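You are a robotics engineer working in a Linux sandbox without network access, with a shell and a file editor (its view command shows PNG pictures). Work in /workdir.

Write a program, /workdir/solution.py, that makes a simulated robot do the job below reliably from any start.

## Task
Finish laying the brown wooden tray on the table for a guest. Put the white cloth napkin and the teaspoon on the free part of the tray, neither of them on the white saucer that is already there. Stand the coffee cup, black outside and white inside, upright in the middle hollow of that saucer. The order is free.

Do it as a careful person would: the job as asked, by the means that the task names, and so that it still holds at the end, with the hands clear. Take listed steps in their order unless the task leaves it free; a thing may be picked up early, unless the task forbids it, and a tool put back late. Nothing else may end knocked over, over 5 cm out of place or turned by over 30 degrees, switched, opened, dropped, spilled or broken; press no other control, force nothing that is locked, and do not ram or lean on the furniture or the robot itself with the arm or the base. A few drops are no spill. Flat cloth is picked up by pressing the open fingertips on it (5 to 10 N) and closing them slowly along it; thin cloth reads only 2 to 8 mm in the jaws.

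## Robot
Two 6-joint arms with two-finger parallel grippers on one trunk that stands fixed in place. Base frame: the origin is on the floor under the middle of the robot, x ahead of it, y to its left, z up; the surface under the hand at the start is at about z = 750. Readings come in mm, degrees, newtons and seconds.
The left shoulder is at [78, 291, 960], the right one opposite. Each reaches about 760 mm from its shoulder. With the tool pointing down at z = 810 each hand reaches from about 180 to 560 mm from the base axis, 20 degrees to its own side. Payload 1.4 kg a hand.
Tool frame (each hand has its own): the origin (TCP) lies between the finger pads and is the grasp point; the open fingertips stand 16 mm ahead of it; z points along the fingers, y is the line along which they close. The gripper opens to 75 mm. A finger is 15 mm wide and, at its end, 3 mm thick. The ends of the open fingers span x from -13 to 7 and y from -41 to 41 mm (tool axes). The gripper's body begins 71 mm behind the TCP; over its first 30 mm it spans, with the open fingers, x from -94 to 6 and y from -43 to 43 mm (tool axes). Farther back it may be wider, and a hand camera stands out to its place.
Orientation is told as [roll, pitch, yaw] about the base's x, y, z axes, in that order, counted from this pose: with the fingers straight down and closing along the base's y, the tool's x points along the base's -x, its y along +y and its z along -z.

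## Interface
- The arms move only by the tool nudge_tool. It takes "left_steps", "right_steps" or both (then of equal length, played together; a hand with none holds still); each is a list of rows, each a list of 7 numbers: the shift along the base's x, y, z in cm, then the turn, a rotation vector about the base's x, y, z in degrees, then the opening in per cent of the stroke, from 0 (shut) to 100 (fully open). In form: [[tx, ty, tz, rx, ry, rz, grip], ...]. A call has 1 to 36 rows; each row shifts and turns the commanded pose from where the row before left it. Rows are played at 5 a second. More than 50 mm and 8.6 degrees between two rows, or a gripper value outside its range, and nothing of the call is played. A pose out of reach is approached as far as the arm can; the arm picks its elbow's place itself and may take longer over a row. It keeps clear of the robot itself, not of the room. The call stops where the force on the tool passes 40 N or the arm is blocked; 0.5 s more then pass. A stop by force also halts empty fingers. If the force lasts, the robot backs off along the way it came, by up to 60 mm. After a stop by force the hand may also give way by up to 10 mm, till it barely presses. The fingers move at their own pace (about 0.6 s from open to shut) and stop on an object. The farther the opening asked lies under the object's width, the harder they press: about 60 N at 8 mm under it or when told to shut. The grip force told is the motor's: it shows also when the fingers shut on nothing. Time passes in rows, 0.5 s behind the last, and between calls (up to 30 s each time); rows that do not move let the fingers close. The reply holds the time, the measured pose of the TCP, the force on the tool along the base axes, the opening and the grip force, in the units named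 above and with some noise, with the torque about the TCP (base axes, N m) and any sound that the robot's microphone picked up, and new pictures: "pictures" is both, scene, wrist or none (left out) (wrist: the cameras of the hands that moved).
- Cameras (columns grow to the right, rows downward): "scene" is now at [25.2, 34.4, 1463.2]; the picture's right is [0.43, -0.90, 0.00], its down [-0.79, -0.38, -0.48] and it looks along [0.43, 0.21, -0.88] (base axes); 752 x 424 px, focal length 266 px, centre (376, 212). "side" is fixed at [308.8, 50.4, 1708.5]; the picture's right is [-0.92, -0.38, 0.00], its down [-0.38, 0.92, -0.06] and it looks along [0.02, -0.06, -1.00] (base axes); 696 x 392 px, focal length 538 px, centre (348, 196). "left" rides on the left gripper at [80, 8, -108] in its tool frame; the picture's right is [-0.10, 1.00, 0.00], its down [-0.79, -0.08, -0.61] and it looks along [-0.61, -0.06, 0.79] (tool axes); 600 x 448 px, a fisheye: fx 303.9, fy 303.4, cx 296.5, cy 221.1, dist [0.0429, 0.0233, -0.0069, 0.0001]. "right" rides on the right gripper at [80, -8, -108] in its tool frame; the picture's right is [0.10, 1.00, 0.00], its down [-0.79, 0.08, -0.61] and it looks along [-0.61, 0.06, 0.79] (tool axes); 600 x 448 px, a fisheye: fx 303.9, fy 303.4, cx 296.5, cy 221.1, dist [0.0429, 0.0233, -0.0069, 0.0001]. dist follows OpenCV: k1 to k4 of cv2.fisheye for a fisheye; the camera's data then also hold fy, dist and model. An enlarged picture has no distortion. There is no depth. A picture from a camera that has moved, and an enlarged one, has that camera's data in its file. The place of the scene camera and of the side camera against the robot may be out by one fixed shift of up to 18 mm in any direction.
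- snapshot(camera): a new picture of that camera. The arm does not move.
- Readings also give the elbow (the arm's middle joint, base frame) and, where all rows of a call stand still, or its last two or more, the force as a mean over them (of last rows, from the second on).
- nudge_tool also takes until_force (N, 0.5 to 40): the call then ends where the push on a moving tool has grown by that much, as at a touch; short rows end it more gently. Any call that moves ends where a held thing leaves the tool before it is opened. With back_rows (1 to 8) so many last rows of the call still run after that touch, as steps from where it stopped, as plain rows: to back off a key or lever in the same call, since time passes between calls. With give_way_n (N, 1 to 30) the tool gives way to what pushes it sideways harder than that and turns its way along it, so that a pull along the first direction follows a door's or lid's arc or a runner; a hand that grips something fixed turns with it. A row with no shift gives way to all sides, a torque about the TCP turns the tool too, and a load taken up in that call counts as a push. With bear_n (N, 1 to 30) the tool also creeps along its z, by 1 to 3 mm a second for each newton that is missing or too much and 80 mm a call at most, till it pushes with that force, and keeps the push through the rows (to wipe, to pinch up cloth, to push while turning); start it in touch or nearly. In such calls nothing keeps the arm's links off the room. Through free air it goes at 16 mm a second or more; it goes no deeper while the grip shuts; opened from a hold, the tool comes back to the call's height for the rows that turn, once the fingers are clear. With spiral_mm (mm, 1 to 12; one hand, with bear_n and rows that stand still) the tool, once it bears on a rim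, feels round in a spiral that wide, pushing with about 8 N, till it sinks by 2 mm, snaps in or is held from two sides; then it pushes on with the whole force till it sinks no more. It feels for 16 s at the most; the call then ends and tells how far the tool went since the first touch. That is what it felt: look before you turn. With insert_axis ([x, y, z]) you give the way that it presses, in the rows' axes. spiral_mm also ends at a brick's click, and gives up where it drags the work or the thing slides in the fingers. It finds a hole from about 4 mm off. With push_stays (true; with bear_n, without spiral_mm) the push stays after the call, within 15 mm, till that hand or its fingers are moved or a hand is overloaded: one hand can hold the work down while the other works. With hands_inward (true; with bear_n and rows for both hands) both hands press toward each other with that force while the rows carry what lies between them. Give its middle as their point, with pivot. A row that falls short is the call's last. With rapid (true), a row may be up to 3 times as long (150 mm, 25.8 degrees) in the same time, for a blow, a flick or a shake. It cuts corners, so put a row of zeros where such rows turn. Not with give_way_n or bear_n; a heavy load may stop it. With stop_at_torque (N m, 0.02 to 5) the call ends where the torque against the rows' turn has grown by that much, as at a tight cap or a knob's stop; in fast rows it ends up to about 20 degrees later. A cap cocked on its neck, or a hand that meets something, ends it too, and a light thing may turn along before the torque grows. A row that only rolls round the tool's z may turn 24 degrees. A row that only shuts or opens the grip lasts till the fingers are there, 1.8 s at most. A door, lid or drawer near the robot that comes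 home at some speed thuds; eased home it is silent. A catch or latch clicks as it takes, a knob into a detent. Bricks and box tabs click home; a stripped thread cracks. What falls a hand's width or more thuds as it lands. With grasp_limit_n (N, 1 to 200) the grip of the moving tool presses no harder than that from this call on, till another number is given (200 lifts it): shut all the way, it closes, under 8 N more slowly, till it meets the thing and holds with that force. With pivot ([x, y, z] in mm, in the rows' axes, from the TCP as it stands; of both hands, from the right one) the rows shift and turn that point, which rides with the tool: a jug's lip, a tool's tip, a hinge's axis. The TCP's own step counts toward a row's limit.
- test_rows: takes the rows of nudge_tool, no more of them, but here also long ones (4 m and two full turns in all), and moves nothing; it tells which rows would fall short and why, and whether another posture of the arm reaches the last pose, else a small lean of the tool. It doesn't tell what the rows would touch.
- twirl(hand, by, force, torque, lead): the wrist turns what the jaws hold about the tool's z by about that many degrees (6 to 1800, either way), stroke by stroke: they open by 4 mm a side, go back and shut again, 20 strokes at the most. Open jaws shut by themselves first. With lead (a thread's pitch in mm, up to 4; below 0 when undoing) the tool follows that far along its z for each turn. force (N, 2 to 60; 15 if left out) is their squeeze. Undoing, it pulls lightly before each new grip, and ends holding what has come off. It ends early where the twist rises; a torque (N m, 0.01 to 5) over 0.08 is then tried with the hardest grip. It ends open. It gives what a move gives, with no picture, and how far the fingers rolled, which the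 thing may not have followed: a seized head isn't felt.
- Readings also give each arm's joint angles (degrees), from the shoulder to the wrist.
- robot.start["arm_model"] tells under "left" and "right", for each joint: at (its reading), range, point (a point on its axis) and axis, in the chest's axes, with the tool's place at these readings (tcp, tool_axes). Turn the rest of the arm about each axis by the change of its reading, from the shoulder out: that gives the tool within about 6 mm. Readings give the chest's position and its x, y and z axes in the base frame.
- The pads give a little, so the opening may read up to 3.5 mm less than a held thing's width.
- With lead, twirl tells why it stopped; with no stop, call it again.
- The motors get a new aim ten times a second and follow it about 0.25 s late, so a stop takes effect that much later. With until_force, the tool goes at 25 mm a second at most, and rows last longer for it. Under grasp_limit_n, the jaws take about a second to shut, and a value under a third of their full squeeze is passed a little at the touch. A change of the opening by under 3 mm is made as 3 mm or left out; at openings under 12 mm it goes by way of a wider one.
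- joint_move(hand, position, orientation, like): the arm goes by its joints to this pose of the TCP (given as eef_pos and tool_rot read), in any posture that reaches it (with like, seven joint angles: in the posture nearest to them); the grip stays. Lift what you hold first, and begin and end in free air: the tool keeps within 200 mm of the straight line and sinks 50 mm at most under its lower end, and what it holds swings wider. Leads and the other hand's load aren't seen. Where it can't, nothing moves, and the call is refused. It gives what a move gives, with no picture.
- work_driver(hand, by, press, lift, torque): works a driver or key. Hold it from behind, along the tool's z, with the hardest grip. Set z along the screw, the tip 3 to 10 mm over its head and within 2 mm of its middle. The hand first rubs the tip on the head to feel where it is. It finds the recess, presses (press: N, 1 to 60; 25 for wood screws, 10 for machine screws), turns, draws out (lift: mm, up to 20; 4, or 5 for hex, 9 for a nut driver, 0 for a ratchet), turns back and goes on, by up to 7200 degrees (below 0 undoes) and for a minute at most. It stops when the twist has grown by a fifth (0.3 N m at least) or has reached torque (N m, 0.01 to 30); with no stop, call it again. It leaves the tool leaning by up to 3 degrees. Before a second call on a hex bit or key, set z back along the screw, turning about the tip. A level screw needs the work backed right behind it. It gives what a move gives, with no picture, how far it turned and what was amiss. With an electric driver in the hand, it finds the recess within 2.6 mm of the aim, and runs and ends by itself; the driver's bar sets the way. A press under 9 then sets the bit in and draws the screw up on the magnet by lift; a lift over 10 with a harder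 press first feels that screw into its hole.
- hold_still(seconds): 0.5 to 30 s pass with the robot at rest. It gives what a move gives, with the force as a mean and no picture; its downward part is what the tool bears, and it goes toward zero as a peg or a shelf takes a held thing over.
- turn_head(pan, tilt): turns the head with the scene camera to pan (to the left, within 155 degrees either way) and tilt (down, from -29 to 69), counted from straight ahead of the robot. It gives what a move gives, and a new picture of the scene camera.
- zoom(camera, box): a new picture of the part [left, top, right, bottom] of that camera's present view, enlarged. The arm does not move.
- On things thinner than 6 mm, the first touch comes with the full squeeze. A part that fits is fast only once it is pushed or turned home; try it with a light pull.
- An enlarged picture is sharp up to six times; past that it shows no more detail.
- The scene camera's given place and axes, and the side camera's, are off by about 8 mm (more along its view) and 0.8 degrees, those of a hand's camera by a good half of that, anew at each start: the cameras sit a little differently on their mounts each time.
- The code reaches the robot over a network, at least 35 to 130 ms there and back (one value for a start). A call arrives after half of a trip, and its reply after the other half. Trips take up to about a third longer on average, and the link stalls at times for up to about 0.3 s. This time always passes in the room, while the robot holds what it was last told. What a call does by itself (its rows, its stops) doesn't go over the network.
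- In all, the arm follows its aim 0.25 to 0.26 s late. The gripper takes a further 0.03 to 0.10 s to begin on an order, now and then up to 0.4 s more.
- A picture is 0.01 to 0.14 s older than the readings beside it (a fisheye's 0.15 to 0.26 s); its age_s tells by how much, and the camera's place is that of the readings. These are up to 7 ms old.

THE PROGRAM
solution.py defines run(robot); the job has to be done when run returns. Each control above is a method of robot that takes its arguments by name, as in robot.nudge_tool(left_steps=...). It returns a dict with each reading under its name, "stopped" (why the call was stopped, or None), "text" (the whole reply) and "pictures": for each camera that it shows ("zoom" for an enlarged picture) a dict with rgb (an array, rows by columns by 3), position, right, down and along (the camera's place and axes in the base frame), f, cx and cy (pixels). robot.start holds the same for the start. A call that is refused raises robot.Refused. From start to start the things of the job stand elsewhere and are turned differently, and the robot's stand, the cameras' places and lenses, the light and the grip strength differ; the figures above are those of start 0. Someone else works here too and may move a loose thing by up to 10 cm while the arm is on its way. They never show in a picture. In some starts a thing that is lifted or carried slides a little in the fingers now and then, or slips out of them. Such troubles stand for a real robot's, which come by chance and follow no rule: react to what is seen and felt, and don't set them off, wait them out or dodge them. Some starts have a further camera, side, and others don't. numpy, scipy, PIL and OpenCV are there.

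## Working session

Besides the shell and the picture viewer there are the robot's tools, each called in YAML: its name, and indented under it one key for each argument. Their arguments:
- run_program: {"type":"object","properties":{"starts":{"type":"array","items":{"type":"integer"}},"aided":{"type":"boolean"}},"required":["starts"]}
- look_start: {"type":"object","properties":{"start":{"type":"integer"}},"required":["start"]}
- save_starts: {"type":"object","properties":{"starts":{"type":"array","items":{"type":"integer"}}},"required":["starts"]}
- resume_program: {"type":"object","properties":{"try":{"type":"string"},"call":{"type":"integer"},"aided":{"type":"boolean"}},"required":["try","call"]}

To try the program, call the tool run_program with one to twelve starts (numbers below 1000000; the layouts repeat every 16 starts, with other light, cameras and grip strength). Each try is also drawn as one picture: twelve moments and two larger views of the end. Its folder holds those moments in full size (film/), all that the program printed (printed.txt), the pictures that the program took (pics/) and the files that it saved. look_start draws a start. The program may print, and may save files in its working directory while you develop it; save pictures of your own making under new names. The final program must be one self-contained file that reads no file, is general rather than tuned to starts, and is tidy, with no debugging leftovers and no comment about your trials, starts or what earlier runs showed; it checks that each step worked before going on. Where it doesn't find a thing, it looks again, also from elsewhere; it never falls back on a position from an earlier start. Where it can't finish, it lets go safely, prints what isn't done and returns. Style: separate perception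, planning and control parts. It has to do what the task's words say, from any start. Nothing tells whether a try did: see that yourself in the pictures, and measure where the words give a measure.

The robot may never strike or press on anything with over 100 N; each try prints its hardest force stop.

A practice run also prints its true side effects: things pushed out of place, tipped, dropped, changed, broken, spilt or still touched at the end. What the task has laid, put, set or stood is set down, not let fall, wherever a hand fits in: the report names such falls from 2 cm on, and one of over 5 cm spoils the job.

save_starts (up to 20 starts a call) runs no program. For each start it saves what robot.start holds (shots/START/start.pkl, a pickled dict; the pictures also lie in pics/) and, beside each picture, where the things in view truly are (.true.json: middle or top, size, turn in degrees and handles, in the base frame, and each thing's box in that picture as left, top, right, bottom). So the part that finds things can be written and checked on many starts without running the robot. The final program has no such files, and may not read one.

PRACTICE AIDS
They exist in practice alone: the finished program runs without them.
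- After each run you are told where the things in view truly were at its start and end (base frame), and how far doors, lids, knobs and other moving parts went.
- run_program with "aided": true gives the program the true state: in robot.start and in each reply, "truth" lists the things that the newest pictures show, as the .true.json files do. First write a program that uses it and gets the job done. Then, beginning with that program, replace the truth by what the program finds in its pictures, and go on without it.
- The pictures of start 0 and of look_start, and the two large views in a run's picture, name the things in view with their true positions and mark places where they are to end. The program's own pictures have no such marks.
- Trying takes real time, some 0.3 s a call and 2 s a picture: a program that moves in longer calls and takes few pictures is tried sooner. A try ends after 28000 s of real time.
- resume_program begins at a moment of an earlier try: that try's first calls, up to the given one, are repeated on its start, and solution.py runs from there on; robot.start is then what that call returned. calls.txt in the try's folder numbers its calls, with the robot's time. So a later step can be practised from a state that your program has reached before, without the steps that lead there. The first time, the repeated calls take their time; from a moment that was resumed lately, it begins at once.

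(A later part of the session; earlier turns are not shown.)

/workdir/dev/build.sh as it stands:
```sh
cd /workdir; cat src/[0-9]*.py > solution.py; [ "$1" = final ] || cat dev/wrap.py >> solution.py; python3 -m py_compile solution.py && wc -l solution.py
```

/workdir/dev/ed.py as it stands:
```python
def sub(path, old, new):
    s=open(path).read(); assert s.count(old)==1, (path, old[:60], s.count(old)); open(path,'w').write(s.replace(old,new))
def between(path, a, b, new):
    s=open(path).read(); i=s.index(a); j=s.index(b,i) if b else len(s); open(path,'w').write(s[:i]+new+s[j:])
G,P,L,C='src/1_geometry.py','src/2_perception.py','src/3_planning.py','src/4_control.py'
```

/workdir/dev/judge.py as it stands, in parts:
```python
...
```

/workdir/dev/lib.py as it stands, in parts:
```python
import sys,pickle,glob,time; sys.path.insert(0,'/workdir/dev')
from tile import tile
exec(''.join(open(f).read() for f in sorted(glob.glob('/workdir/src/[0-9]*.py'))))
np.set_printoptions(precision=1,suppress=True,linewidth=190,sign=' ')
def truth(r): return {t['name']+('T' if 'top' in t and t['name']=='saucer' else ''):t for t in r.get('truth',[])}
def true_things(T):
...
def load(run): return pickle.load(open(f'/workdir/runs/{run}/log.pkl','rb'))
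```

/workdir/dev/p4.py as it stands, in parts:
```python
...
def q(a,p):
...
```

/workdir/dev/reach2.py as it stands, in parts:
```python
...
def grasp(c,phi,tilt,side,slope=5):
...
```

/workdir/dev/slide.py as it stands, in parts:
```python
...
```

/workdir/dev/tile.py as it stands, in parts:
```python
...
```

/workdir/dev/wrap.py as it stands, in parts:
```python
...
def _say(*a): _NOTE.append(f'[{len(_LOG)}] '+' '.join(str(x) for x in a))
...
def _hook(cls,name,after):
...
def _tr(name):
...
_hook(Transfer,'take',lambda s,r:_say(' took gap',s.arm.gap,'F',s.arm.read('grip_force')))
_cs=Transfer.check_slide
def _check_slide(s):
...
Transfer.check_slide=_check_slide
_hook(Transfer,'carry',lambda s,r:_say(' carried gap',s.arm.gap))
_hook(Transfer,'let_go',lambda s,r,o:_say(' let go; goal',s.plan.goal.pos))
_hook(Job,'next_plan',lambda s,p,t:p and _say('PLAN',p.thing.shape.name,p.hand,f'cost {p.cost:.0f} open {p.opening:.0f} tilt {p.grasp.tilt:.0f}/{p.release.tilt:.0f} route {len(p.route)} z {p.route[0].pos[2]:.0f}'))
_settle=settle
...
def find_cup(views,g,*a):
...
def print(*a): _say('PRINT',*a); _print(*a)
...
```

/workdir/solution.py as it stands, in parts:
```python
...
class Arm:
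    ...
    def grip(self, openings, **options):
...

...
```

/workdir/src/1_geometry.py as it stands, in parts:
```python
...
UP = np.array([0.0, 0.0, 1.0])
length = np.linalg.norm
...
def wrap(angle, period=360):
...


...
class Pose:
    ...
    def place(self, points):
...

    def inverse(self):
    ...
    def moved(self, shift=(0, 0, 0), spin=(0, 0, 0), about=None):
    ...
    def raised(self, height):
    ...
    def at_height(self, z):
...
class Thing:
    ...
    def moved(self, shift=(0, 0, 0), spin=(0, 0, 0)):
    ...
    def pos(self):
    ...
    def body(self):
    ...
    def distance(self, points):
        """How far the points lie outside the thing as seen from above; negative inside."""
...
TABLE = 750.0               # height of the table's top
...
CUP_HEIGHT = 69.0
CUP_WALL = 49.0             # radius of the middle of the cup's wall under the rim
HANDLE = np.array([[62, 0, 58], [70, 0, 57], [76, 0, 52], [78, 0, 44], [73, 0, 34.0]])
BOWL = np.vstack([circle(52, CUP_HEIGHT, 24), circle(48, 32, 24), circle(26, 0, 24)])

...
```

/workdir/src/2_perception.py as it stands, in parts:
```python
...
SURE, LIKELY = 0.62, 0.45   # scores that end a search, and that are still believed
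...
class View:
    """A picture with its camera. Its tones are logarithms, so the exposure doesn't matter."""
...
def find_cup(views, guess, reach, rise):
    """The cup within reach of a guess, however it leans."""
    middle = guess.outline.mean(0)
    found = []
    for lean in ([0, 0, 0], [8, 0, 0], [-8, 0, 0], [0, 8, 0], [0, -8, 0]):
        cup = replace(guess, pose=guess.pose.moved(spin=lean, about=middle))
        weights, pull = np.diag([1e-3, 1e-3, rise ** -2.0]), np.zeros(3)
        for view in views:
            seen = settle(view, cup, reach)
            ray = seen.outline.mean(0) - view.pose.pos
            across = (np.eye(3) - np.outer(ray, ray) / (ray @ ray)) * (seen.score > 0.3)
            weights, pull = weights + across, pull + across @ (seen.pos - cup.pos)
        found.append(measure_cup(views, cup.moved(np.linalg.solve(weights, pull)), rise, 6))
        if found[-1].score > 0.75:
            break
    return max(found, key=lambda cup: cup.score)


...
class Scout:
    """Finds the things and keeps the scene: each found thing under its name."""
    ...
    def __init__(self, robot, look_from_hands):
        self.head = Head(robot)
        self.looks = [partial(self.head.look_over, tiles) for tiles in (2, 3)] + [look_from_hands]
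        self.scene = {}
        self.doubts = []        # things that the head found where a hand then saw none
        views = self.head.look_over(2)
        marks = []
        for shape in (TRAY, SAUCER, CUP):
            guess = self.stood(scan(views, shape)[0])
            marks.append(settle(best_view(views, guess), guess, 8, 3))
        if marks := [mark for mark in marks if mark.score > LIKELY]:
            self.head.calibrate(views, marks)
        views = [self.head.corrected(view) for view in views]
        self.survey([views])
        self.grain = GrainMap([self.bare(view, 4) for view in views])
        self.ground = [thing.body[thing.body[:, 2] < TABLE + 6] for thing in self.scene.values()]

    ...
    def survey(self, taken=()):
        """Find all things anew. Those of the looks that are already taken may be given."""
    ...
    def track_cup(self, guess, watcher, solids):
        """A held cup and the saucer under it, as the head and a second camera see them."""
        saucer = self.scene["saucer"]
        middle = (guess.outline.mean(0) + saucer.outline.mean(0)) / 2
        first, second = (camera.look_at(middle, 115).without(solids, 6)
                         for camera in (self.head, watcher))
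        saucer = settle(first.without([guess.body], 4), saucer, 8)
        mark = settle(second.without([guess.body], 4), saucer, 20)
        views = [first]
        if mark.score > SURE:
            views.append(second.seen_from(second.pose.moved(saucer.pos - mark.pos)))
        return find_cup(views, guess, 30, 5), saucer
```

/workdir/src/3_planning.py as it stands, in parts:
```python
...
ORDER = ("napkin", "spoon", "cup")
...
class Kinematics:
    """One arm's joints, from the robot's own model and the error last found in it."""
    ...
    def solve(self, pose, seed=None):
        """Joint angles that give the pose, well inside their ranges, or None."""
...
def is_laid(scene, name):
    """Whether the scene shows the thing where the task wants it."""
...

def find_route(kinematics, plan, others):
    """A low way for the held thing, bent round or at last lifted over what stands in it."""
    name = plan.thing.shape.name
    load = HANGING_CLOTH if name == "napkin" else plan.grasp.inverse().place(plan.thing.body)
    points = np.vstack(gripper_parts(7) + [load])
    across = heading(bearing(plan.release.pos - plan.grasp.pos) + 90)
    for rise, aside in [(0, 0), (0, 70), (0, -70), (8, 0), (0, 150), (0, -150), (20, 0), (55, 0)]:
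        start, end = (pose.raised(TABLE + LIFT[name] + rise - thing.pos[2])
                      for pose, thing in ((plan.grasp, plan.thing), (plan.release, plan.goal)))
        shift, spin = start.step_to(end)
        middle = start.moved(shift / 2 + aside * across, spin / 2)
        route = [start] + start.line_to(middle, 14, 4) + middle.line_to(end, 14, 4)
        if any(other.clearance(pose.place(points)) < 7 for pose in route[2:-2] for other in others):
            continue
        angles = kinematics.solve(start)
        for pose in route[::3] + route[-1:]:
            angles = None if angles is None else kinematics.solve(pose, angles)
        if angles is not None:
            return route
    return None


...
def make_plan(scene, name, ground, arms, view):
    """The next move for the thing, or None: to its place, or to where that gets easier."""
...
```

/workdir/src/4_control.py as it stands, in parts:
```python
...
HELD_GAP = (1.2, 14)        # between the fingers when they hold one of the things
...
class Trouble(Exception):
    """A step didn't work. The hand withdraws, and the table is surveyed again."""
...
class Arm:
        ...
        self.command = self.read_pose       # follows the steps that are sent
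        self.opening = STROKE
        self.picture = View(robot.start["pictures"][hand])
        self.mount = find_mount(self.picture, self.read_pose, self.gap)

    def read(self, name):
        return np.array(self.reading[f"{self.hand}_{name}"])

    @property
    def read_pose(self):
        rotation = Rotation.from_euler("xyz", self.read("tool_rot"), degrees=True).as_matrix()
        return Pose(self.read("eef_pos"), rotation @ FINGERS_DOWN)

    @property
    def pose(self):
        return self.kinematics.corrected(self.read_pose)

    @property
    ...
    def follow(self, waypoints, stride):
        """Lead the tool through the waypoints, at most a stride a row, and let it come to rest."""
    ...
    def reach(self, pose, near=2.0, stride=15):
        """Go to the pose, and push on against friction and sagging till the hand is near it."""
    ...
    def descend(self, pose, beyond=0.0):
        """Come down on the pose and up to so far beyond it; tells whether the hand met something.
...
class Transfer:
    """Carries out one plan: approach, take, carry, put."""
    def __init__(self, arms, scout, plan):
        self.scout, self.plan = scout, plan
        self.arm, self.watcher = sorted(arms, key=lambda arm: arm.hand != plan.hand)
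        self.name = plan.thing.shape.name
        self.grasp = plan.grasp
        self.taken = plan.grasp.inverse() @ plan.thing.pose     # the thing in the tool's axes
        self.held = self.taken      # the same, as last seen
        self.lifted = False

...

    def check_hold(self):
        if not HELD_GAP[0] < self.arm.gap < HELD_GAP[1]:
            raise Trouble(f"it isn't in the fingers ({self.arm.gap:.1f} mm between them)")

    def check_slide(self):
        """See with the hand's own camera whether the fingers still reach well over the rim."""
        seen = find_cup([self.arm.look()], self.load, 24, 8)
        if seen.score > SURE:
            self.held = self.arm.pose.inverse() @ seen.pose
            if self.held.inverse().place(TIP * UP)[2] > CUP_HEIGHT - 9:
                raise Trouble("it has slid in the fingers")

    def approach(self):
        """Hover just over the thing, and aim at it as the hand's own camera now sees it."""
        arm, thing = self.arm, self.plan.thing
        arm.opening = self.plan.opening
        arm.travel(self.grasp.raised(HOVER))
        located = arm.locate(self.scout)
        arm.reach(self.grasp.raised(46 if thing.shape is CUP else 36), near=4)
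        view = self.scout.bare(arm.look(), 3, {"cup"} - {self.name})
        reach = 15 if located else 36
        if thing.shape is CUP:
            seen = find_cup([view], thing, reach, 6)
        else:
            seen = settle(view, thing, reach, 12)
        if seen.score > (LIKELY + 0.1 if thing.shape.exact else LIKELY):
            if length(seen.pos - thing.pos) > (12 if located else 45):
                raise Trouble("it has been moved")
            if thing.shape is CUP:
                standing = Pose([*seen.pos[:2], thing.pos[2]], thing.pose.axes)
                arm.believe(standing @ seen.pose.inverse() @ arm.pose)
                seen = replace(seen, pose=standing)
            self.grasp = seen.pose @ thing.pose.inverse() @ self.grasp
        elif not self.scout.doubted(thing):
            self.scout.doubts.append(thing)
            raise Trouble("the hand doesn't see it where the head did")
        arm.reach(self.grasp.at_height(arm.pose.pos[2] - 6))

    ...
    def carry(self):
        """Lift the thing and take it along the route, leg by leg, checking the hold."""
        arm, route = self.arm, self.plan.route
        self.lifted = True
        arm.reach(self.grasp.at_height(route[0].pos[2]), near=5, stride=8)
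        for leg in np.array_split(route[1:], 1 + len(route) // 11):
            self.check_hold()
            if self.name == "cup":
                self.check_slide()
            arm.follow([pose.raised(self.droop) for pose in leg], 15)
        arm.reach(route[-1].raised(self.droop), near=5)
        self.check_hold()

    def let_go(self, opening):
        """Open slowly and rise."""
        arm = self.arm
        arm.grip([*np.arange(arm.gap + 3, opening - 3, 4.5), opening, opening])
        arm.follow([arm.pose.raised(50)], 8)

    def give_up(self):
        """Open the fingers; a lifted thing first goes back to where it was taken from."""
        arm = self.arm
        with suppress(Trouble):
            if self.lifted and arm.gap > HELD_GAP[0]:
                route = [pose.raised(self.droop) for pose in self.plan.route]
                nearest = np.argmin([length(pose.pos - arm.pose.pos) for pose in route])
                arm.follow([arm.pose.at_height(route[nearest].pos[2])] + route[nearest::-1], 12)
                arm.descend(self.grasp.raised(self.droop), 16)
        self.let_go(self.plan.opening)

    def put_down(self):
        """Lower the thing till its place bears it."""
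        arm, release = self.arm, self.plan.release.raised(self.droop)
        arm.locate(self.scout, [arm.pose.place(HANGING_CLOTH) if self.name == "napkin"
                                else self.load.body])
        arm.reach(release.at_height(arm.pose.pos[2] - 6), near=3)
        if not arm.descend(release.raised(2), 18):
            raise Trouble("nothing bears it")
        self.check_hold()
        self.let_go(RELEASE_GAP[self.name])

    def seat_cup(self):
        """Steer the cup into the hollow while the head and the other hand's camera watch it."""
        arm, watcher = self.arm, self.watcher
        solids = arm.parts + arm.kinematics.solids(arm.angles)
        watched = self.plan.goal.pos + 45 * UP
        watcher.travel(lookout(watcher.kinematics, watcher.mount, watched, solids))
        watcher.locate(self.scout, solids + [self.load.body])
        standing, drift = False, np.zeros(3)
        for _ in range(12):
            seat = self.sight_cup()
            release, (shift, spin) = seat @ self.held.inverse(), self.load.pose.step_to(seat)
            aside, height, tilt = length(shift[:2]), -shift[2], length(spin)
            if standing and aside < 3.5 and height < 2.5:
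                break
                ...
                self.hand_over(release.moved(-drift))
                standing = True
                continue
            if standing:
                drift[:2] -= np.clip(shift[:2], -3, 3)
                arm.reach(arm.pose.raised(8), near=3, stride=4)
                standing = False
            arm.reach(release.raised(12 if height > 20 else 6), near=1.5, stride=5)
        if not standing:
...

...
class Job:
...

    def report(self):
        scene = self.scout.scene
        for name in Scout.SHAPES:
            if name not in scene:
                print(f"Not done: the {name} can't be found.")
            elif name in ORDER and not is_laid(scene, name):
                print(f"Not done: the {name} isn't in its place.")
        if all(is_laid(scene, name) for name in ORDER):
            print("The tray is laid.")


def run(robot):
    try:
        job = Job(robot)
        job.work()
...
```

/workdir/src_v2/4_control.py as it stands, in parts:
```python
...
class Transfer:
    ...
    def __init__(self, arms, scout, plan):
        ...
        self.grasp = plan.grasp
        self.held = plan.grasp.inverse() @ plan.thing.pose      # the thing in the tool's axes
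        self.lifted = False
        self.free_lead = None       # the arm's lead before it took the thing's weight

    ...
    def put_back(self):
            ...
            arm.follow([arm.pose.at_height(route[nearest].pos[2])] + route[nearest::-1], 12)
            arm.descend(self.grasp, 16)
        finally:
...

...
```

```bash
cd /workdir && cp -r src src_v4 && cat > /tmp/e.py <<'EOF'
exec(open('dev/ed.py').read())
sub(G,'''CUP_WALL = 49.0             # radius of the middle of the cup's wall under the rim
''','''CUP_WALL = 49.0             # radius of the middle of the cup's wall under the rim
CUP_SLIDE = 32.0            # how far the cup can sink in the fingers and still be held
''')
sub(P,'''        return find_cup(views, guess, 30, 5), saucer
''','''        found = []
        for slide in (0, 0.7 * CUP_SLIDE):
            found.append(find_cup(views, guess.moved(-slide * UP), 30, 5))
            if found[-1].score > SURE:
                break
        return max(found, key=lambda cup: cup.score), saucer
''')
sub(P,'''        self.survey([views])
''','''        self.survey([views])
        self.first_scene = dict(self.scene)
''')
sub(L,'''def find_route(''','''def arched(route, load, others):
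    """The route with arches over all that the cup would hit if it slid in the fingers."""
    needs = np.zeros(len(route))
    for (index, pose), other in itertools.product(enumerate(route), others):
        points = pose.place(load) - CUP_SLIDE * UP
        lowest = points[other.distance(points) < 12, 2].min(initial=np.inf)
        needs[index] = max(needs[index], other.body[:, 2].max() + 7 - lowest)
    steps = np.arange(len(route))
    rises = (needs - 8 * abs(steps - steps[:, None])).max(1)
    return [pose.raised(rise) for pose, rise in zip(route, rises)] + route[-1:]


def find_route(''')
sub(L,'''            continue
        angles = kinematics.solve(start)
        for pose in route[::3] + route[-1:]:
''','''            continue
        if name == "cup":
            route = arched(route, load, others)
        angles = kinematics.solve(route[0])
        for pose in route[::3] + route[-2:]:
''')
sub(C,'''        self.taken = plan.grasp.inverse() @ plan.thing.pose     # the thing in the tool's axes
        self.held = self.taken      # the same, as last seen
''','''        self.held = plan.grasp.inverse() @ plan.thing.pose      # the thing in the tool's axes
''')
between(C,'''    @property
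    def droop(self):''','''    def check_hold''','')
between(C,'''    def check_slide(self):''','''    def approach''','')
between(C,'''        """Lift the thing and take it along''','''    def let_go''','''        """Lift the thing and take it along the route, leg by leg, checking the hold.

        The fingers close further when the cup has slid down to their thin tips.
        """
        arm, route = self.arm, self.plan.route
        self.lifted, first_gap = True, arm.gap
        arm.reach(self.grasp.at_height(route[0].pos[2]), near=5, stride=8)
        for leg in np.array_split(route[1:-1], 1 + len(route) // 11):
            self.check_hold()
            if self.name == "cup" and arm.gap < first_gap - 1.6:
                raise Trouble("it has slid in the fingers")
            arm.follow(leg, 15)
        arm.reach(route[-1], near=5, stride=8)
        self.check_hold()

''')
sub(C,'''        arm = self.arm
        with suppress(Trouble):
            if self.lifted and arm.gap > HELD_GAP[0]:
                route = [pose.raised(self.droop) for pose in self.plan.route]
''','''        arm, route = self.arm, self.plan.route
        with suppress(Trouble):
            if self.lifted and arm.gap > HELD_GAP[0]:
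''')
sub(C,"arm.descend(self.grasp.raised(self.droop), 16)","arm.descend(self.grasp, 16)")
sub(C,"self.plan.release.raised(self.droop)","self.plan.release")
between(C,'''    def report(self):''','''

def run(robot)''','''    def report(self):
        scene, first = self.scout.scene, self.scout.first_scene
        faults = []
        for name in Scout.SHAPES:
            if name not in scene:
                faults.append(f"the {name} can't be found")
            elif name in ORDER:
                if not is_laid(scene, name):
                    faults.append(f"the {name} isn't in its place")
            elif name in first and length(scene[name].pos - first[name].pos) > 50:
                faults.append(f"the {name} no longer stands where it stood")
        print(f"Not done: {'; '.join(faults)}." if faults else "The tray is laid.")
''')
W='dev/wrap.py'
between(W,'_cs=Transfer.check_slide','_hook(Transfer,\'carry\'','')
sub(W,"_say(' carried gap',s.arm.gap))","_say(' carried gap',s.arm.gap,_tr(s.name)))")
sub(W,"z {p.route[0].pos[2]:.0f}'","z {p.route[0].pos[2]:.0f}..{max(q.pos[2] for q in p.route):.0f}'")
EOF
python3 /tmp/e.py && sh dev/build.sh && grep -n "droop\|taken\b" src/4_control.py; cat dev/p4.py
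```

```text
1602 solution.py
278:        """Open the fingers; a lifted thing first goes back to where it was taken from."""
exec(open('dev/lib.py').read())
# plans for the cup under a known arm error and narrowed limits
def q(a,p):
    r=a.solve(p); return None if r is None else round(r[2])
for run in sys.argv[1:]:
    L=load(run); s=L[0][2]; T={}
    for n,k,r in L[:16]: T.update(truth(r))
    sc=true_things(T); ground=[t.body[t.body[:,2]<TABLE+6] for t in sc.values()]
    view=View([r for n,k,r in L if n=='turn_head'][0]['pictures']['scene'])
    arms={h:Kinematics(s,h) for h in('left','right')}; o=[]
    for k in range(5):
        if k==1:
            for a in arms.values(): a.shift=np.array([-16,9.5,2.6]); a.twist=turn([-2.3,-2.9,2.1])
        if k>1:
            for a in arms.values(): a.narrow()
        p=make_plan(sc,'cup',ground,arms,view)
        o.append(p and f"{p.hand[0]} c{p.cost:.0f} l{p.grasp.tilt:.0f} {'relay' if sc['saucer'].distance(p.goal.pos)>0 else ''} q{q(arms[p.hand],p.grasp.raised(46))}/{q(arms[p.hand],p.route[-1])}")
    print(run,o)
```

```bash
cd /workdir && cat > dev/p5.py <<'EOF'
import sys
src=sys.argv.pop(1)
exec(open('dev/lib.py').read().replace('/workdir/src/','/workdir/'+src+'/'))
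for run in sys.argv[1:]:
    L=load(run); s=L[0][2]; T={}
    for n,k,r in L[:16]: T.update(truth(r))
    sc=true_things(T); ground=[t.body[t.body[:,2]<TABLE+6] for t in sc.values()]
    view=View([r for n,k,r in L if n=='turn_head'][0]['pictures']['scene'])
    arms={h:Kinematics(s,h) for h in('left','right')}
    p=make_plan(sc,'cup',ground,arms,view)
    foot=lambda p:[int((q@p.grasp.inverse()@p.thing.pose).pos[2]-750) for q in p.route]
    print(run[4:],int(run.split('start')[1])%16,p and f"{p.hand[0]} c{p.cost:.0f} l{p.grasp.tilt:.0f} {'relay' if sc['saucer'].distance(p.goal.pos)>0 else ''}", foot(p)[-14:] if src=='src' and p else '')
EOF
R="020_start32 020_start33 020_start18 020_start19 020_start20 020_start21 020_start22 020_start23 020_start24 018_start25 018_start26 018_start43 020_start28 020_start45 020_start46 018_start31"
(python3 dev/p5.py src $R > /tmp/a.txt &  python3 dev/p5.py src_v4 $R > /tmp/b.txt; wait); paste /tmp/b.txt /tmp/a.txt
```

```text
start32 0 l c38 l25  	start32 0 l c38 l25  [54, 54, 54, 58, 66, 66, 66, 66, 66, 66, 66, 66, 66, 42]
start33 1 l c48 l43 relay 	start33 1 l c48 l43 relay [42, 42, 42, 42, 42, 42, 42, 42, 42, 42, 42, 42, 42, 42]
start18 2 l c60 l35  	start18 2 l c60 l35  [42, 46, 54, 58, 66, 66, 66, 66, 66, 66, 66, 66, 66, 42]
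start19 3 r c41 l35  	start19 3 r c41 l35  [54, 54, 54, 58, 66, 66, 66, 66, 66, 66, 66, 66, 66, 42]
start20 4 l c56 l43  	start20 4 l c56 l43  [54, 54, 54, 58, 66, 66, 66, 66, 66, 66, 66, 66, 66, 42]
start21 5 l c43 l35  	start21 5 l c43 l35  [42, 42, 50, 58, 66, 66, 66, 66, 66, 66, 66, 66, 66, 42]
start22 6 l c62 l43  	start22 6 l c62 l43  [42, 46, 54, 58, 66, 66, 66, 66, 66, 66, 66, 66, 66, 42]
start23 7 l c55 l43  	start23 7 l c55 l43  [54, 54, 54, 58, 66, 66, 66, 66, 66, 66, 66, 66, 66, 42]
start24 8 l c61 l43  	start24 8 l c61 l43  [46, 54, 54, 58, 66, 66, 66, 66, 66, 66, 66, 66, 66, 42]
start25 9 l c64 l43  	start25 9 l c64 l43  [46, 54, 54, 58, 66, 66, 66, 66, 66, 66, 66, 66, 66, 42]
start26 10 l c55 l43  	start26 10 l c55 l43  [54, 54, 54, 58, 66, 66, 66, 66, 66, 66, 66, 66, 66, 42]
start43 11 l c41 l35  	start43 11 l c41 l35  [54, 54, 54, 58, 66, 66, 66, 66, 66, 66, 66, 66, 66, 42]
start28 12 l c62 l43  	start28 12 l c62 l43  [46, 54, 54, 58, 66, 66, 66, 66, 66, 66, 66, 66, 66, 42]
start45 13 l c46 l35  	start45 13 l c46 l35  [46, 54, 54, 58, 66, 66, 66, 66, 66, 66, 66, 66, 66, 42]
start46 14 r c57 l43  	start46 14 r c57 l43  [54, 54, 57, 65, 66, 66, 66, 66, 66, 66, 66, 66, 66, 42]
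start31 15 l c54 l43  	start31 15 l c54 l43  [46, 54, 54, 58, 66, 66, 66, 66, 66, 66, 66, 66, 66, 42]
```

run_program:
  starts: [1161,1144,33,65]
  aided: true

```text
start 1161: the program ran to its end; ended at 330 s after 216 calls; force stops 0; side effects: none; picture: runs/025_start1161/film.png
truly, at the start (base frame, mm): cloth napkin middle [393.0, 22.0, 752.0], its own corners [[401.0, 100.0, 751.0], [387.0, 94.0, 753.0], [392.0, 92.0, 753.0], [396.0, 94.0, 755.0]], 28% lying open; tray top [554.0, -61.0, 754.0], turned -134.0 degrees; teaspoon middle [443.0, 140.0, 757.0], turned -21.0 degrees; coffee cup middle [645.0, 294.0, 784.0], turned 95.0 degrees; saucer top [611.0, -30.0, 761.0], turned -135.0 degrees; wooden tray middle [554.0, -61.0, 757.0], turned -134.0 degrees; saucer middle [611.0, -30.0, 765.0], turned -135.0 degrees
truly, at the end (base frame, mm): cloth napkin middle [514.0, -144.0, 759.0], its own corners [[517.0, -69.0, 756.0], [506.0, -74.0, 757.0], [510.0, -76.0, 758.0], [512.0, -76.0, 760.0]], 26% lying open; tray top [553.0, -61.0, 754.0], turned -134.0 degrees; teaspoon middle [460.0, -57.0, 761.0], turned 46.0 degrees; coffee cup middle [625.0, -31.0, 796.0], turned 9.0 degrees; saucer top [611.0, -30.0, 761.0], turned -135.0 degrees
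The spoon: stopped in row 4 (left hand): the held thing left the tool; the commanded pose is now the measured one. Looking again.
The spoon: stopped in row 7 (left hand): the held thing left the tool; the commanded pose is now the measured one. Looking again.
The tray is laid.

start 1144: the program ran to its end; ended at 252 s after 164 calls; force stops 0; side effects: none; picture: runs/025_start1144/film.png
truly, at the start (base frame, mm): cloth napkin middle [393.0, 22.0, 752.0], its own corners [[401.0, 100.0, 751.0], [387.0, 94.0, 753.0], [392.0, 92.0, 753.0], [396.0, 94.0, 755.0]], 28% lying open; tray top [554.0, -61.0, 754.0], turned -134.0 degrees; teaspoon middle [443.0, 137.0, 757.0], turned -45.0 degrees; coffee cup middle [652.0, 218.0, 784.0], turned 131.0 degrees; saucer top [611.0, -30.0, 761.0], turned -135.0 degrees; wooden tray middle [554.0, -61.0, 757.0], turned -134.0 degrees; saucer middle [611.0, -30.0, 765.0], turned -135.0 degrees
truly, at the end (base frame, mm): cloth napkin middle [512.0, -144.0, 759.0], its own corners [[518.0, -67.0, 755.0], [502.0, -76.0, 757.0], [505.0, -77.0, 757.0], [508.0, -74.0, 761.0]], 26% lying open; tray top [554.0, -61.0, 754.0], turned -134.0 degrees; teaspoon middle [461.0, -53.0, 761.0], turned -132.0 degrees; coffee cup middle [598.0, -18.0, 796.0], turned 133.0 degrees; saucer top [611.0, -30.0, 761.0], turned -135.0 degrees
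The cup: the hand doesn't see it where the head did. Looking again.
The tray is laid.

start 33: the program ran to its end; ended at 331 s after 214 calls; force stops 0; side effects: none; picture: runs/025_start33/film.png
truly, at the start (base frame, mm): cloth napkin middle [393.0, -49.0, 752.0], its own corners [[401.0, 30.0, 751.0], [387.0, 23.0, 753.0], [392.0, 21.0, 753.0], [396.0, 24.0, 755.0]], 28% lying open; tray top [554.0, -131.0, 754.0], turned -134.0 degrees; teaspoon middle [444.0, 85.0, 757.0], turned 111.0 degrees; coffee cup middle [690.0, 153.0, 784.0], turned 97.0 degrees; saucer top [611.0, -101.0, 761.0], turned -135.0 degrees; wooden tray middle [554.0, -131.0, 757.0], turned -134.0 degrees; saucer middle [611.0, -101.0, 765.0], turned -135.0 degrees
truly, at the end (base frame, mm): cloth napkin middle [507.0, -215.0, 760.0], its own corners [[506.0, -141.0, 755.0], [490.0, -149.0, 757.0], [496.0, -149.0, 757.0], [501.0, -146.0, 758.0]], 25% lying open; tray top [554.0, -131.0, 754.0], turned -134.0 degrees; teaspoon middle [463.0, -124.0, 761.0], turned 45.0 degrees; coffee cup middle [608.0, -85.0, 796.0], turned 98.0 degrees; saucer top [611.0, -101.0, 761.0], turned -135.0 degrees
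The tray is laid.

start 65: the program ran to its end; ended at 312 s after 199 calls; force stops 0; side effects: none; picture: runs/025_start65/film.png
truly, at the start (base frame, mm): cloth napkin middle [393.0, -49.0, 752.0], its own corners [[401.0, 29.0, 751.0], [387.0, 23.0, 753.0], [392.0, 21.0, 753.0], [396.0, 24.0, 755.0]], 28% lying open; tray top [554.0, -132.0, 754.0], turned -134.0 degrees; teaspoon middle [444.0, 85.0, 757.0], turned 111.0 degrees; coffee cup middle [690.0, 153.0, 784.0], turned 97.0 degrees; saucer top [611.0, -101.0, 761.0], turned -135.0 degrees; wooden tray middle [554.0, -132.0, 757.0], turned -134.0 degrees; saucer middle [611.0, -101.0, 765.0], turned -135.0 degrees
truly, at the end (base frame, mm): cloth napkin middle [512.0, -213.0, 759.0], its own corners [[521.0, -136.0, 755.0], [504.0, -143.0, 757.0], [508.0, -147.0, 758.0], [511.0, -144.0, 760.0]], 27% lying open; tray top [553.0, -131.0, 754.0], turned -135.0 degrees; teaspoon middle [464.0, -125.0, 761.0], turned 45.0 degrees; coffee cup middle [607.0, -87.0, 796.0], turned 89.0 degrees; saucer top [610.0, -101.0, 761.0], turned -135.0 degrees
The tray is laid.
```

```bash
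cd /workdir; python3 dev/judge.py runs/025*; python3 dev/slide.py runs/025* | cut -c1-330; for r in runs/025*; do echo $r; awk '/PLAN cup/{f=1} f' $r/notes.txt | grep -E "PLAN|track|carried|handed" | cut -c1-170; done
```

```text
025_start1144 calls 165 cup off 3.4 z 796 tilt 0 spoon z 761 tray mv 0 saucer mv 0 ["The cup: the hand doesn't see it where the hea"]
025_start1161 calls 217 cup off 3.3 z 796 tilt 0 spoon z 761 tray mv 1 saucer mv 0 ['The spoon: stopped in row 4 (left hand): the h', 'The spoon: stopped in row 7 (left hand): the h']
025_start33 calls 215 cup off 1.9 z 796 tilt 0 spoon z 761 tray mv 0 saucer mv 0 []
025_start65 calls 200 cup off 3.3 z 796 tilt 0 spoon z 761 tray mv 1 saucer mv 1 []
25_start1144 l 44 F 59.2 z0 d-19 t0 g7.6 | z-4 d-21 t5 g7.6 | z26 d-22 t3 g7.6 | z33 d-22 t2 g7.6 | z64 d-21 t1 g7.6 | z82 d-22 t1 g7.6 | z37 d-22 t2 g7.6
25_start1161 l 42 F 52.0 z0 d-24 t0 g7.0 | z1 d-30 t5 g7.0 | z37 d-28 t2 g7.0 | z38 d-31 t2 g7.0 | z63 d-32 t4 g7.0 | z57 d-36 t4 g7.0 | z25 d-35 t5 g7.0
25_start33 l 43 F 51.1 z-1 d-22 t1 g8.4 | z1 d-26 t7 g8.0 | z29 d-26 t3 g8.0 | z38 d-26 t2 g8.0 | z54 d-24 t1 g8.0 | z49 d-24 t0 g8.0 | z47 d-24 t1 g8.0 | z46 d-24 t1 g8.0
25_start33 r 35 F 50.9 z0 d-21 t0 g6.5 | z13 d-25 t4 g6.5 | z36 d-24 t1 g6.5 | z44 d-23 t0 g6.5 | z65 d-20 t2 g6.5 | z61 d-21 t6 g6.1 | z39 d-21 t6 g6.1
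25_start65 l 43 F 51.1 z-1 d-26 t1 g7.9 | z-2 d-30 t5 g7.6 | z24 d-31 t4 g7.6 | z33 d-30 t3 g7.6 | z45 d-29 t1 g7.6 | z44 d-28 t0 g7.6 | z44 d-29 t1 g7.6 | z40 d-30 t1 g7.6
25_start65 r 35 F 51.0 z0 d-21 t0 g7.3 | z10 d-25 t5 g6.9 | z32 d-25 t3 g6.9 | z36 d-25 t4 g6.9 | z62 d-22 t5 g6.9 | z58 d-24 t4 g6.9 | z43 d-24 t4 g6.9 | z37 d-24 t4 g6.9
runs/025_start1144
[88] PLAN cup left cost 60 open 42 tilt 43/43 route 20 z 852..876
[102] PLAN cup left cost 61 open 42 tilt 44/43 route 16 z 852..876
[127]  carried gap 7.6 TRUE rel [0.9 6.4] tilt 2 z 28.5
[131]   track rel [ 0.   7.2 28.5] tilt 2.0 sc 0.97/0.99 guess [-0.7  1.2 31.6] TRUE rel [0.9 6.4] tilt 2 z 28.0
[137]   track rel [ 0.4  0.5 10.6] tilt 0.2 sc 0.90/0.99 guess [ 0.2 -0.1 11.3] TRUE rel [-0.1  0.4] tilt 0 z 10.0
[140]   track rel [-0.2  0.8  5. ] tilt 0.1 sc 0.92/0.99 guess [-0.3  0.1  5. ] TRUE rel [-0.1  0.4] tilt 0 z 5.0
[141]   handed over [-2.9  1.7 -1. ] [-0.3 -0.4 -0. ]
[143]   track rel [-2.6  1.7  0.6] tilt 0.3 sc 0.82/0.99 guess [-3.4  2.1 -1.2] TRUE rel [-2.1  1.4] tilt 0 z 0.0
runs/025_start1161
[146] PLAN cup left cost 68 open 42 tilt 42/43 route 26 z 852..876
[168]  carried gap 7.0 TRUE rel [1.7 7.5] tilt 5 z 20.5
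[172]   track rel [ 0.5  8.9 21.9] tilt 3.9 sc 0.90/0.95 guess [-3.6  0.  28.6] TRUE rel [0.7 7.5] tilt 5 z 20.0
[182]   track rel [-1.8 -1.1 13.3] tilt 0.2 sc 0.83/0.99 guess [-0.9  0.6 13.9] TRUE rel [-3.3 -2.5] tilt 1 z 12.5
[192]   track rel [-0.7 -0.7  4.1] tilt 0.3 sc 0.86/0.99 guess [ 0.5 -0.1  4. ] TRUE rel [-1.3 -2.5] tilt 1 z 2.0
[193]   handed over [-0.4 -2.4  0. ] [-0.2  0.5  0.1]
[195]   track rel [ 1.4 -1.2  1.7] tilt 0.4 sc 0.81/0.99 guess [ 0.1 -2.2 -0.2] TRUE rel [-0.3 -2.5] tilt 0 z 0.0
runs/025_start33
[86] PLAN cup left cost 49 open 42 tilt 43/43 route 26 z 852..852
[108]  carried gap 8.0 TRUE rel [-226.5  111.6] tilt 1 z 35.5
[127] PLAN cup right cost 42 open 42 tilt 35/35 route 20 z 852..876
[145]  carried gap 6.1 TRUE rel [ 1.  -0.4] tilt 6 z 35.0
[149]   track rel [ 4.6 -0.3 33.8] tilt 5.4 sc 0.86/0.99 guess [-0.9  1.5 32.8] TRUE rel [ 1.  -1.4] tilt 6 z 34.0
[155]   track rel [ 3.2 -3.1  9.6] tilt 0.6 sc 0.93/0.99 guess [-1.2 -0.4 10.7] TRUE rel [ 2.  -2.4] tilt 1 z 10.5
[165]   track rel [ 2.   2.4 12.8] tilt 0.2 sc 0.94/1.00 guess [ 3.5  0.8 12.4] TRUE rel [1.  2.6] tilt 1 z 13.5
[171]   track rel [-1.3  1.7  5.7] tilt 0.4 sc 0.86/1.00 guess [0.5 0.4 5.4] TRUE rel [-1.   1.6] tilt 1 z 6.0
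[174]   track rel [-0.3  0.5  5.7] tilt 0.2 sc 0.91/1.00 guess [-0.4  0.6  6. ] TRUE rel [-1.   0.6] tilt 1 z 6.0
[175]   handed over [-1.6 -2.4 -0.3] [ 0.8 -0.8  0. ]
[177]   track rel [-1.8 -3.5  0.5] tilt 0.9 sc 0.83/0.99 guess [-2.7 -3.2 -0.8] TRUE rel [-2.  -2.4] tilt 0 z 0.5
[189]   track rel [ 0.5 -1.6  5. ] tilt 0.1 sc 0.90/1.00 guess [-0.1  0.1  6.9] TRUE rel [ 0.  -0.4] tilt 1 z 6.0
[190]   handed over [-2.4 -5.2 -0.7] [ 1.  -0.9  0.3]
[192]   track rel [ 0.1 -4.5 -0.4] tilt 1.1 sc 0.86/0.99 guess [-1.4 -4.1 -1.3] TRUE rel [-1.  -2.4] tilt 1 z 0.5
[202]   track rel [-1.6  0.1  4.7] tilt 0.3 sc 0.88/1.00 guess [-0.7  0.4  6. ] TRUE rel [-2.2  0.6] tilt 0 z 5.5
[203]   handed over [-2.4 -4.3 -1.1] [ 0.9 -0.9  0.2]
[205]   track rel [-0.3 -0.1 -0.5] tilt 1.4 sc 0.87/0.98 guess [-1.3 -0.1 -1.6] TRUE rel [-1.2  1.6] tilt 1 z 0.5
runs/025_start65
[87] PLAN cup left cost 43 open 42 tilt 43/43 route 26 z 852..852
[109]  carried gap 7.6 TRUE rel [-229.   100.5] tilt 1 z 30.0
[129] PLAN cup right cost 41 open 42 tilt 35/35 route 20 z 852..876
[150]  carried gap 6.9 TRUE rel [ 4.2 -1.5] tilt 4 z 29.5
[154]   track rel [ 7.6 -3.5 27.8] tilt 4.1 sc 0.97/1.00 guess [-0.2 -0.1 30.9] TRUE rel [ 4.2 -1.5] tilt 4 z 28.5
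[158]   track rel [ 0.7  0.6 12.5] tilt 0.5 sc 0.95/0.99 guess [-0.   0.1 11.6] TRUE rel [0.2 1.5] tilt 1 z 14.0
[168]   track rel [ 1.6 -1.   6.9] tilt 0.3 sc 0.93/1.00 guess [1.3 0.2 7.8] TRUE rel [0.2 0.5] tilt 1 z 8.0
[169]   handed over [-2.5 -2.1 -1.7] [ 0.5 -0.4  0. ]
[171]   track rel [-3.  -2.3 -0.1] tilt 0.6 sc 0.86/0.99 guess [-2.6 -2.7 -2. ] TRUE rel [-2.8 -0.5] tilt 0 z 0.5
[181]   track rel [ 0.9 -1.9  3.9] tilt 0.3 sc 0.92/0.99 guess [-0.4  0.2  5.5] TRUE rel [-1.  -0.5] tilt 1 z 5.5
[187]   track rel [-1.6  0.1  5.4] tilt 0.3 sc 0.92/0.99 guess [-0.6  0.2  4.7] TRUE rel [-2.   1.5] tilt 1 z 6.0
[188]   handed over [-5.3 -3.6 -0.7] [ 0.5 -0.7 -0. ]
[190]   track rel [-2.4 -1.4  0.1] tilt 0.6 sc 0.87/0.99 guess [-3.1 -1.9 -1. ] TRUE rel [-2.   0.5] tilt 1 z 0.5
```

```bash
cd /workdir && cat > dev/shallow.py <<'EOF'

# dev test: only the cup, taken 16 mm shallower than the program believes
ORDER=("cup",)
_take=Transfer.take
def _shallow(s):
    g=s.grasp; s.grasp=g.raised(15)
    try: _take(s)
    finally: s.grasp=g
Transfer.take=_shallow
EOF
sh dev/build.sh && cat dev/shallow.py >> solution.py
```

```text
1602 solution.py
```

run_program:
  starts: [25,19,20]
  aided: true

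```text
start 25: the program ran to its end; ended at 94 s after 67 calls; force stops 0; side effects: none; picture: runs/026_start25/film.png
truly, at the start (base frame, mm): cloth napkin middle [393.0, 22.0, 752.0], its own corners [[401.0, 100.0, 751.0], [387.0, 94.0, 753.0], [392.0, 92.0, 753.0], [396.0, 94.0, 755.0]], 28% lying open; tray top [554.0, -61.0, 754.0], turned -134.0 degrees; teaspoon middle [443.0, 140.0, 757.0], turned -21.0 degrees; coffee cup middle [645.0, 295.0, 784.0], turned 96.0 degrees; saucer top [611.0, -30.0, 761.0], turned -135.0 degrees; wooden tray middle [554.0, -61.0, 757.0], turned -134.0 degrees; saucer middle [611.0, -30.0, 765.0], turned -135.0 degrees
truly, at the end (base frame, mm): cloth napkin middle [393.0, 22.0, 752.0], its own corners [[401.0, 100.0, 751.0], [387.0, 94.0, 753.0], [392.0, 92.0, 753.0], [396.0, 94.0, 755.0]], 28% lying open; tray top [554.0, -61.0, 754.0], turned -134.0 degrees; teaspoon middle [443.0, 140.0, 757.0], turned -21.0 degrees; coffee cup middle [625.0, -25.0, 796.0], turned 20.0 degrees; saucer top [612.0, -30.0, 761.0], turned -136.0 degrees
The tray is laid.

start 19: the program ran to its end; ended at 99 s after 63 calls; force stops 0; side effects: none; picture: runs/026_start19/film.png
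truly, at the start (base frame, mm): cloth napkin middle [357.0, -84.0, 752.0], its own corners [[366.0, -6.0, 751.0], [351.0, -12.0, 753.0], [357.0, -14.0, 753.0], [361.0, -12.0, 755.0]], 28% lying open; tray top [518.0, -167.0, 754.0], turned -134.0 degrees; teaspoon middle [307.0, -4.0, 757.0], turned -128.0 degrees; coffee cup middle [532.0, 114.0, 784.0], turned 35.0 degrees; saucer top [576.0, -136.0, 761.0], turned -135.0 degrees; wooden tray middle [518.0, -167.0, 757.0], turned -134.0 degrees; saucer middle [576.0, -136.0, 765.0], turned -135.0 degrees
truly, at the end (base frame, mm): cloth napkin middle [357.0, -84.0, 752.0], its own corners [[366.0, -6.0, 751.0], [351.0, -12.0, 753.0], [357.0, -14.0, 753.0], [361.0, -12.0, 755.0]], 28% lying open; tray top [518.0, -167.0, 754.0], turned -134.0 degrees; teaspoon middle [307.0, -4.0, 757.0], turned -128.0 degrees; coffee cup middle [586.0, -130.0, 796.0], turned 32.0 degrees; saucer top [576.0, -136.0, 761.0], turned -135.0 degrees; wooden tray middle [518.0, -167.0, 757.0], turned -134.0 degrees
The tray is laid.

start 20: the program ran to its end; ended at 92 s after 62 calls; force stops 0; side effects: none; picture: runs/026_start20/film.png
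truly, at the start (base frame, mm): cloth napkin middle [393.0, 22.0, 752.0], its own corners [[401.0, 100.0, 751.0], [387.0, 94.0, 753.0], [392.0, 92.0, 753.0], [396.0, 94.0, 755.0]], 28% lying open; tray top [554.0, -61.0, 754.0], turned -134.0 degrees; teaspoon middle [462.0, 201.0, 757.0], turned -156.0 degrees; coffee cup middle [666.0, 335.0, 784.0], turned -12.0 degrees; saucer top [611.0, -30.0, 761.0], turned -135.0 degrees; wooden tray middle [554.0, -61.0, 757.0], turned -134.0 degrees; saucer middle [611.0, -30.0, 765.0], turned -135.0 degrees
truly, at the end (base frame, mm): cloth napkin middle [393.0, 22.0, 752.0], its own corners [[401.0, 100.0, 751.0], [387.0, 94.0, 753.0], [392.0, 92.0, 753.0], [396.0, 94.0, 755.0]], 28% lying open; tray top [554.0, -61.0, 754.0], turned -134.0 degrees; teaspoon middle [462.0, 201.0, 757.0], turned -156.0 degrees; coffee cup middle [624.0, -33.0, 796.0], turned -4.0 degrees; saucer top [611.0, -30.0, 761.0], turned -135.0 degrees
The tray is laid.
```

```bash
cd /workdir && python3 dev/judge.py runs/026*; python3 dev/slide.py runs/026* | cut -c1-330; for r in runs/026*; do echo $r; awk '/PLAN cup/{f=1} f' $r/notes.txt | grep -E "PLAN|track|carried|PRINT" | cut -c1-150; done
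```

```text
026_start19 calls 64 cup off 2.8 z 796 tilt 0 spoon z 757 tray mv 0 saucer mv 0 []
026_start20 calls 63 cup off 2.5 z 796 tilt 0 spoon z 757 tray mv 0 saucer mv 0 []
026_start25 calls 68 cup off 0.6 z 796 tilt 0 spoon z 757 tray mv 0 saucer mv 1 []
26_start19 r 34 F 52.6 z-1 d-50 t1 g5.5 | z-3 d-52 t3 g5.5 | z3 d-54 t5 g5.5 | z18 d-54 t2 g5.5 | z44 d-50 t3 g5.5 | z53 d-48 t3 g5.5 | z41 d-47 t3 g5.5 | z23 d-48 t3 g5.5
26_start20 l 43 F 56.0 z-2 d-38 t2 g5.3 | z-4 d-41 t4 g5.1 | z4 d-42 t5 g5.1 | z21 d-43 t3 g5.1 | z20 d-42 t3 g5.1 | z34 d-44 t4 g5.1 | z56 d-44 t4 g5.1 | z25 d-43 t4 g5.1 | z18 d-44 t4 g5.1
26_start25 l 43 F 51.8 z-3 d-39 t2 g5.2 | z-3 d-42 t4 g5.2 | z7 d-45 t7 g5.2 | z17 d-44 t4 g5.2 | z11 d-48 t4 g4.4 | z51 d-49 t2 g4.4 | z30 d-57 t3 g4.1 | z10 d-55 t2 g4.1 | z11 d-54 t2 g4.1
runs/026_start19
[14] PLAN cup right cost 41 open 42 tilt 34/35 route 20 z 852..876
[37]  carried gap 5.5 TRUE rel [-3.3  8.3] tilt 3 z 15.0
[41]   track rel [-4.1  9.6 14.6] tilt 2.4 sc 0.86/0.99 guess [-1.3  0.4 29.1] TRUE rel [-3.3  8.3] tilt 2 z 13.5
[49]   track rel [ 1.  -2.2  3.7] tilt 0.7 sc 0.72/1.00 guess [-0.  -1.4  6.2] TRUE rel [-0.2 -0.9] tilt 0 z 5.0
[52]   track rel [ 0.6 -1.2  4.9] tilt 0.4 sc 0.76/1.00 guess [ 0.5 -1.4  4.8] TRUE rel [-0.3 -0.7] tilt 0 z 6.0
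[55]   track rel [-2.  -1.8 -0.1] tilt 1.4 sc 0.72/1.00 guess [-2.3 -3.4 -3.3] TRUE rel [-2.3 -1.7] tilt 1 z 0.5
[64] PRINT The tray is laid.
runs/026_start20
[14] PLAN cup left cost 52 open 42 tilt 43/43 route 30 z 852..876
[37]  carried gap 5.1 TRUE rel [1.5 6. ] tilt 4 z 11.5
[41]   track rel [ 1.1  8.5 11.7] tilt 4.2 sc 0.89/0.99 guess [-0.2  1.3 29.7] TRUE rel [1.5 6. ] tilt 4 z 11.0
[50]   track rel [-1.  -1.2  5.1] tilt 0.5 sc 0.84/0.99 guess [0.7 0.2 6. ] TRUE rel [-0.4 -1.7] tilt 1 z 5.0
[53]   track rel [-1.7 -1.4  0.5] tilt 0.5 sc 0.82/0.99 guess [-2.9 -1.3 -1.8] TRUE rel [-1.4 -1.7] tilt 1 z 1.0
[63] PRINT The tray is laid.
runs/026_start25
[14] PLAN cup left cost 62 open 42 tilt 43/43 route 26 z 852..876
[36]  carried gap 4.1 TRUE rel [6.3 2.3] tilt 2 z 1.0
[40]   track rel [5.3 3.3 1.5] tilt 1.9 sc 0.81/0.99 guess [-3.  -4.7 31.5] TRUE rel [6.3 3.3] tilt 2 z 1.0
[50]   track rel [ 6.5  2.  12.7] tilt 0.9 sc 0.88/0.99 guess [ 4.6 -2.  14.8] TRUE rel [5.4 2. ] tilt 1 z 11.5
[56]   track rel [ 0.5 -0.6  4.4] tilt 0.1 sc 0.75/0.99 guess [0.6 0.1 5. ] TRUE rel [ 0.4 -1. ] tilt 1 z 4.5
[59]   track rel [-0.8 -0.3  0.7] tilt 0.3 sc 0.76/0.99 guess [-0.2  0.9 -3. ] TRUE rel [-0.7  0.3] tilt 1 z 1.0
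[68] PRINT The tray is laid.
```

```bash
cd /workdir; cat > dev/loose.py <<'EOF'

# dev test: only the cup; the first carry ends early, D mm from the saucer's middle (put back, or let go there)
ORDER=("cup",)
_take=Transfer.take; _carry=Transfer.carry; _first=[True]
def _shallow(s):
    g=s.grasp
    if _first[0]: s.grasp=g.raised(14)
    try: _take(s)
    finally: s.grasp=g
def _cut(s):
    if not _first[0]: return _carry(s)
    _first[0]=False
    x=_T['coffee cup']['centre']; y=_T['saucerT']['top']
    key=min({(645,295):0,(666,335):95,(584,265):70,(561,325):50,(605,291):28}.items(),key=lambda kv:np.hypot(kv[0][0]-x[0],kv[0][1]-x[1]))[1]
    route=s.plan.route; d=np.array([length(((p@s.held).pos-s.plan.goal.pos)[:2]) for p in route])
    n=int(np.argmin(abs(d-(key or 100)))); s.lifted=True
    s.arm.reach(s.grasp.at_height(route[0].pos[2]),near=5,stride=8); s.arm.follow(route[1:n+1],15); s.arm.reach(route[n].raised(-10 if key else 0),near=4)
    _say('CUT at',key,_tr('cup'))
    if key:
        with suppress(Trouble): s.arm.grip([14,14,14])
        _say('LOOSE',_tr('cup'))
    raise Trouble('test')
Transfer.take=_shallow; Transfer.carry=_cut
EOF
sh dev/build.sh && cat dev/loose.py >> solution.py
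```

```text
1602 solution.py
```

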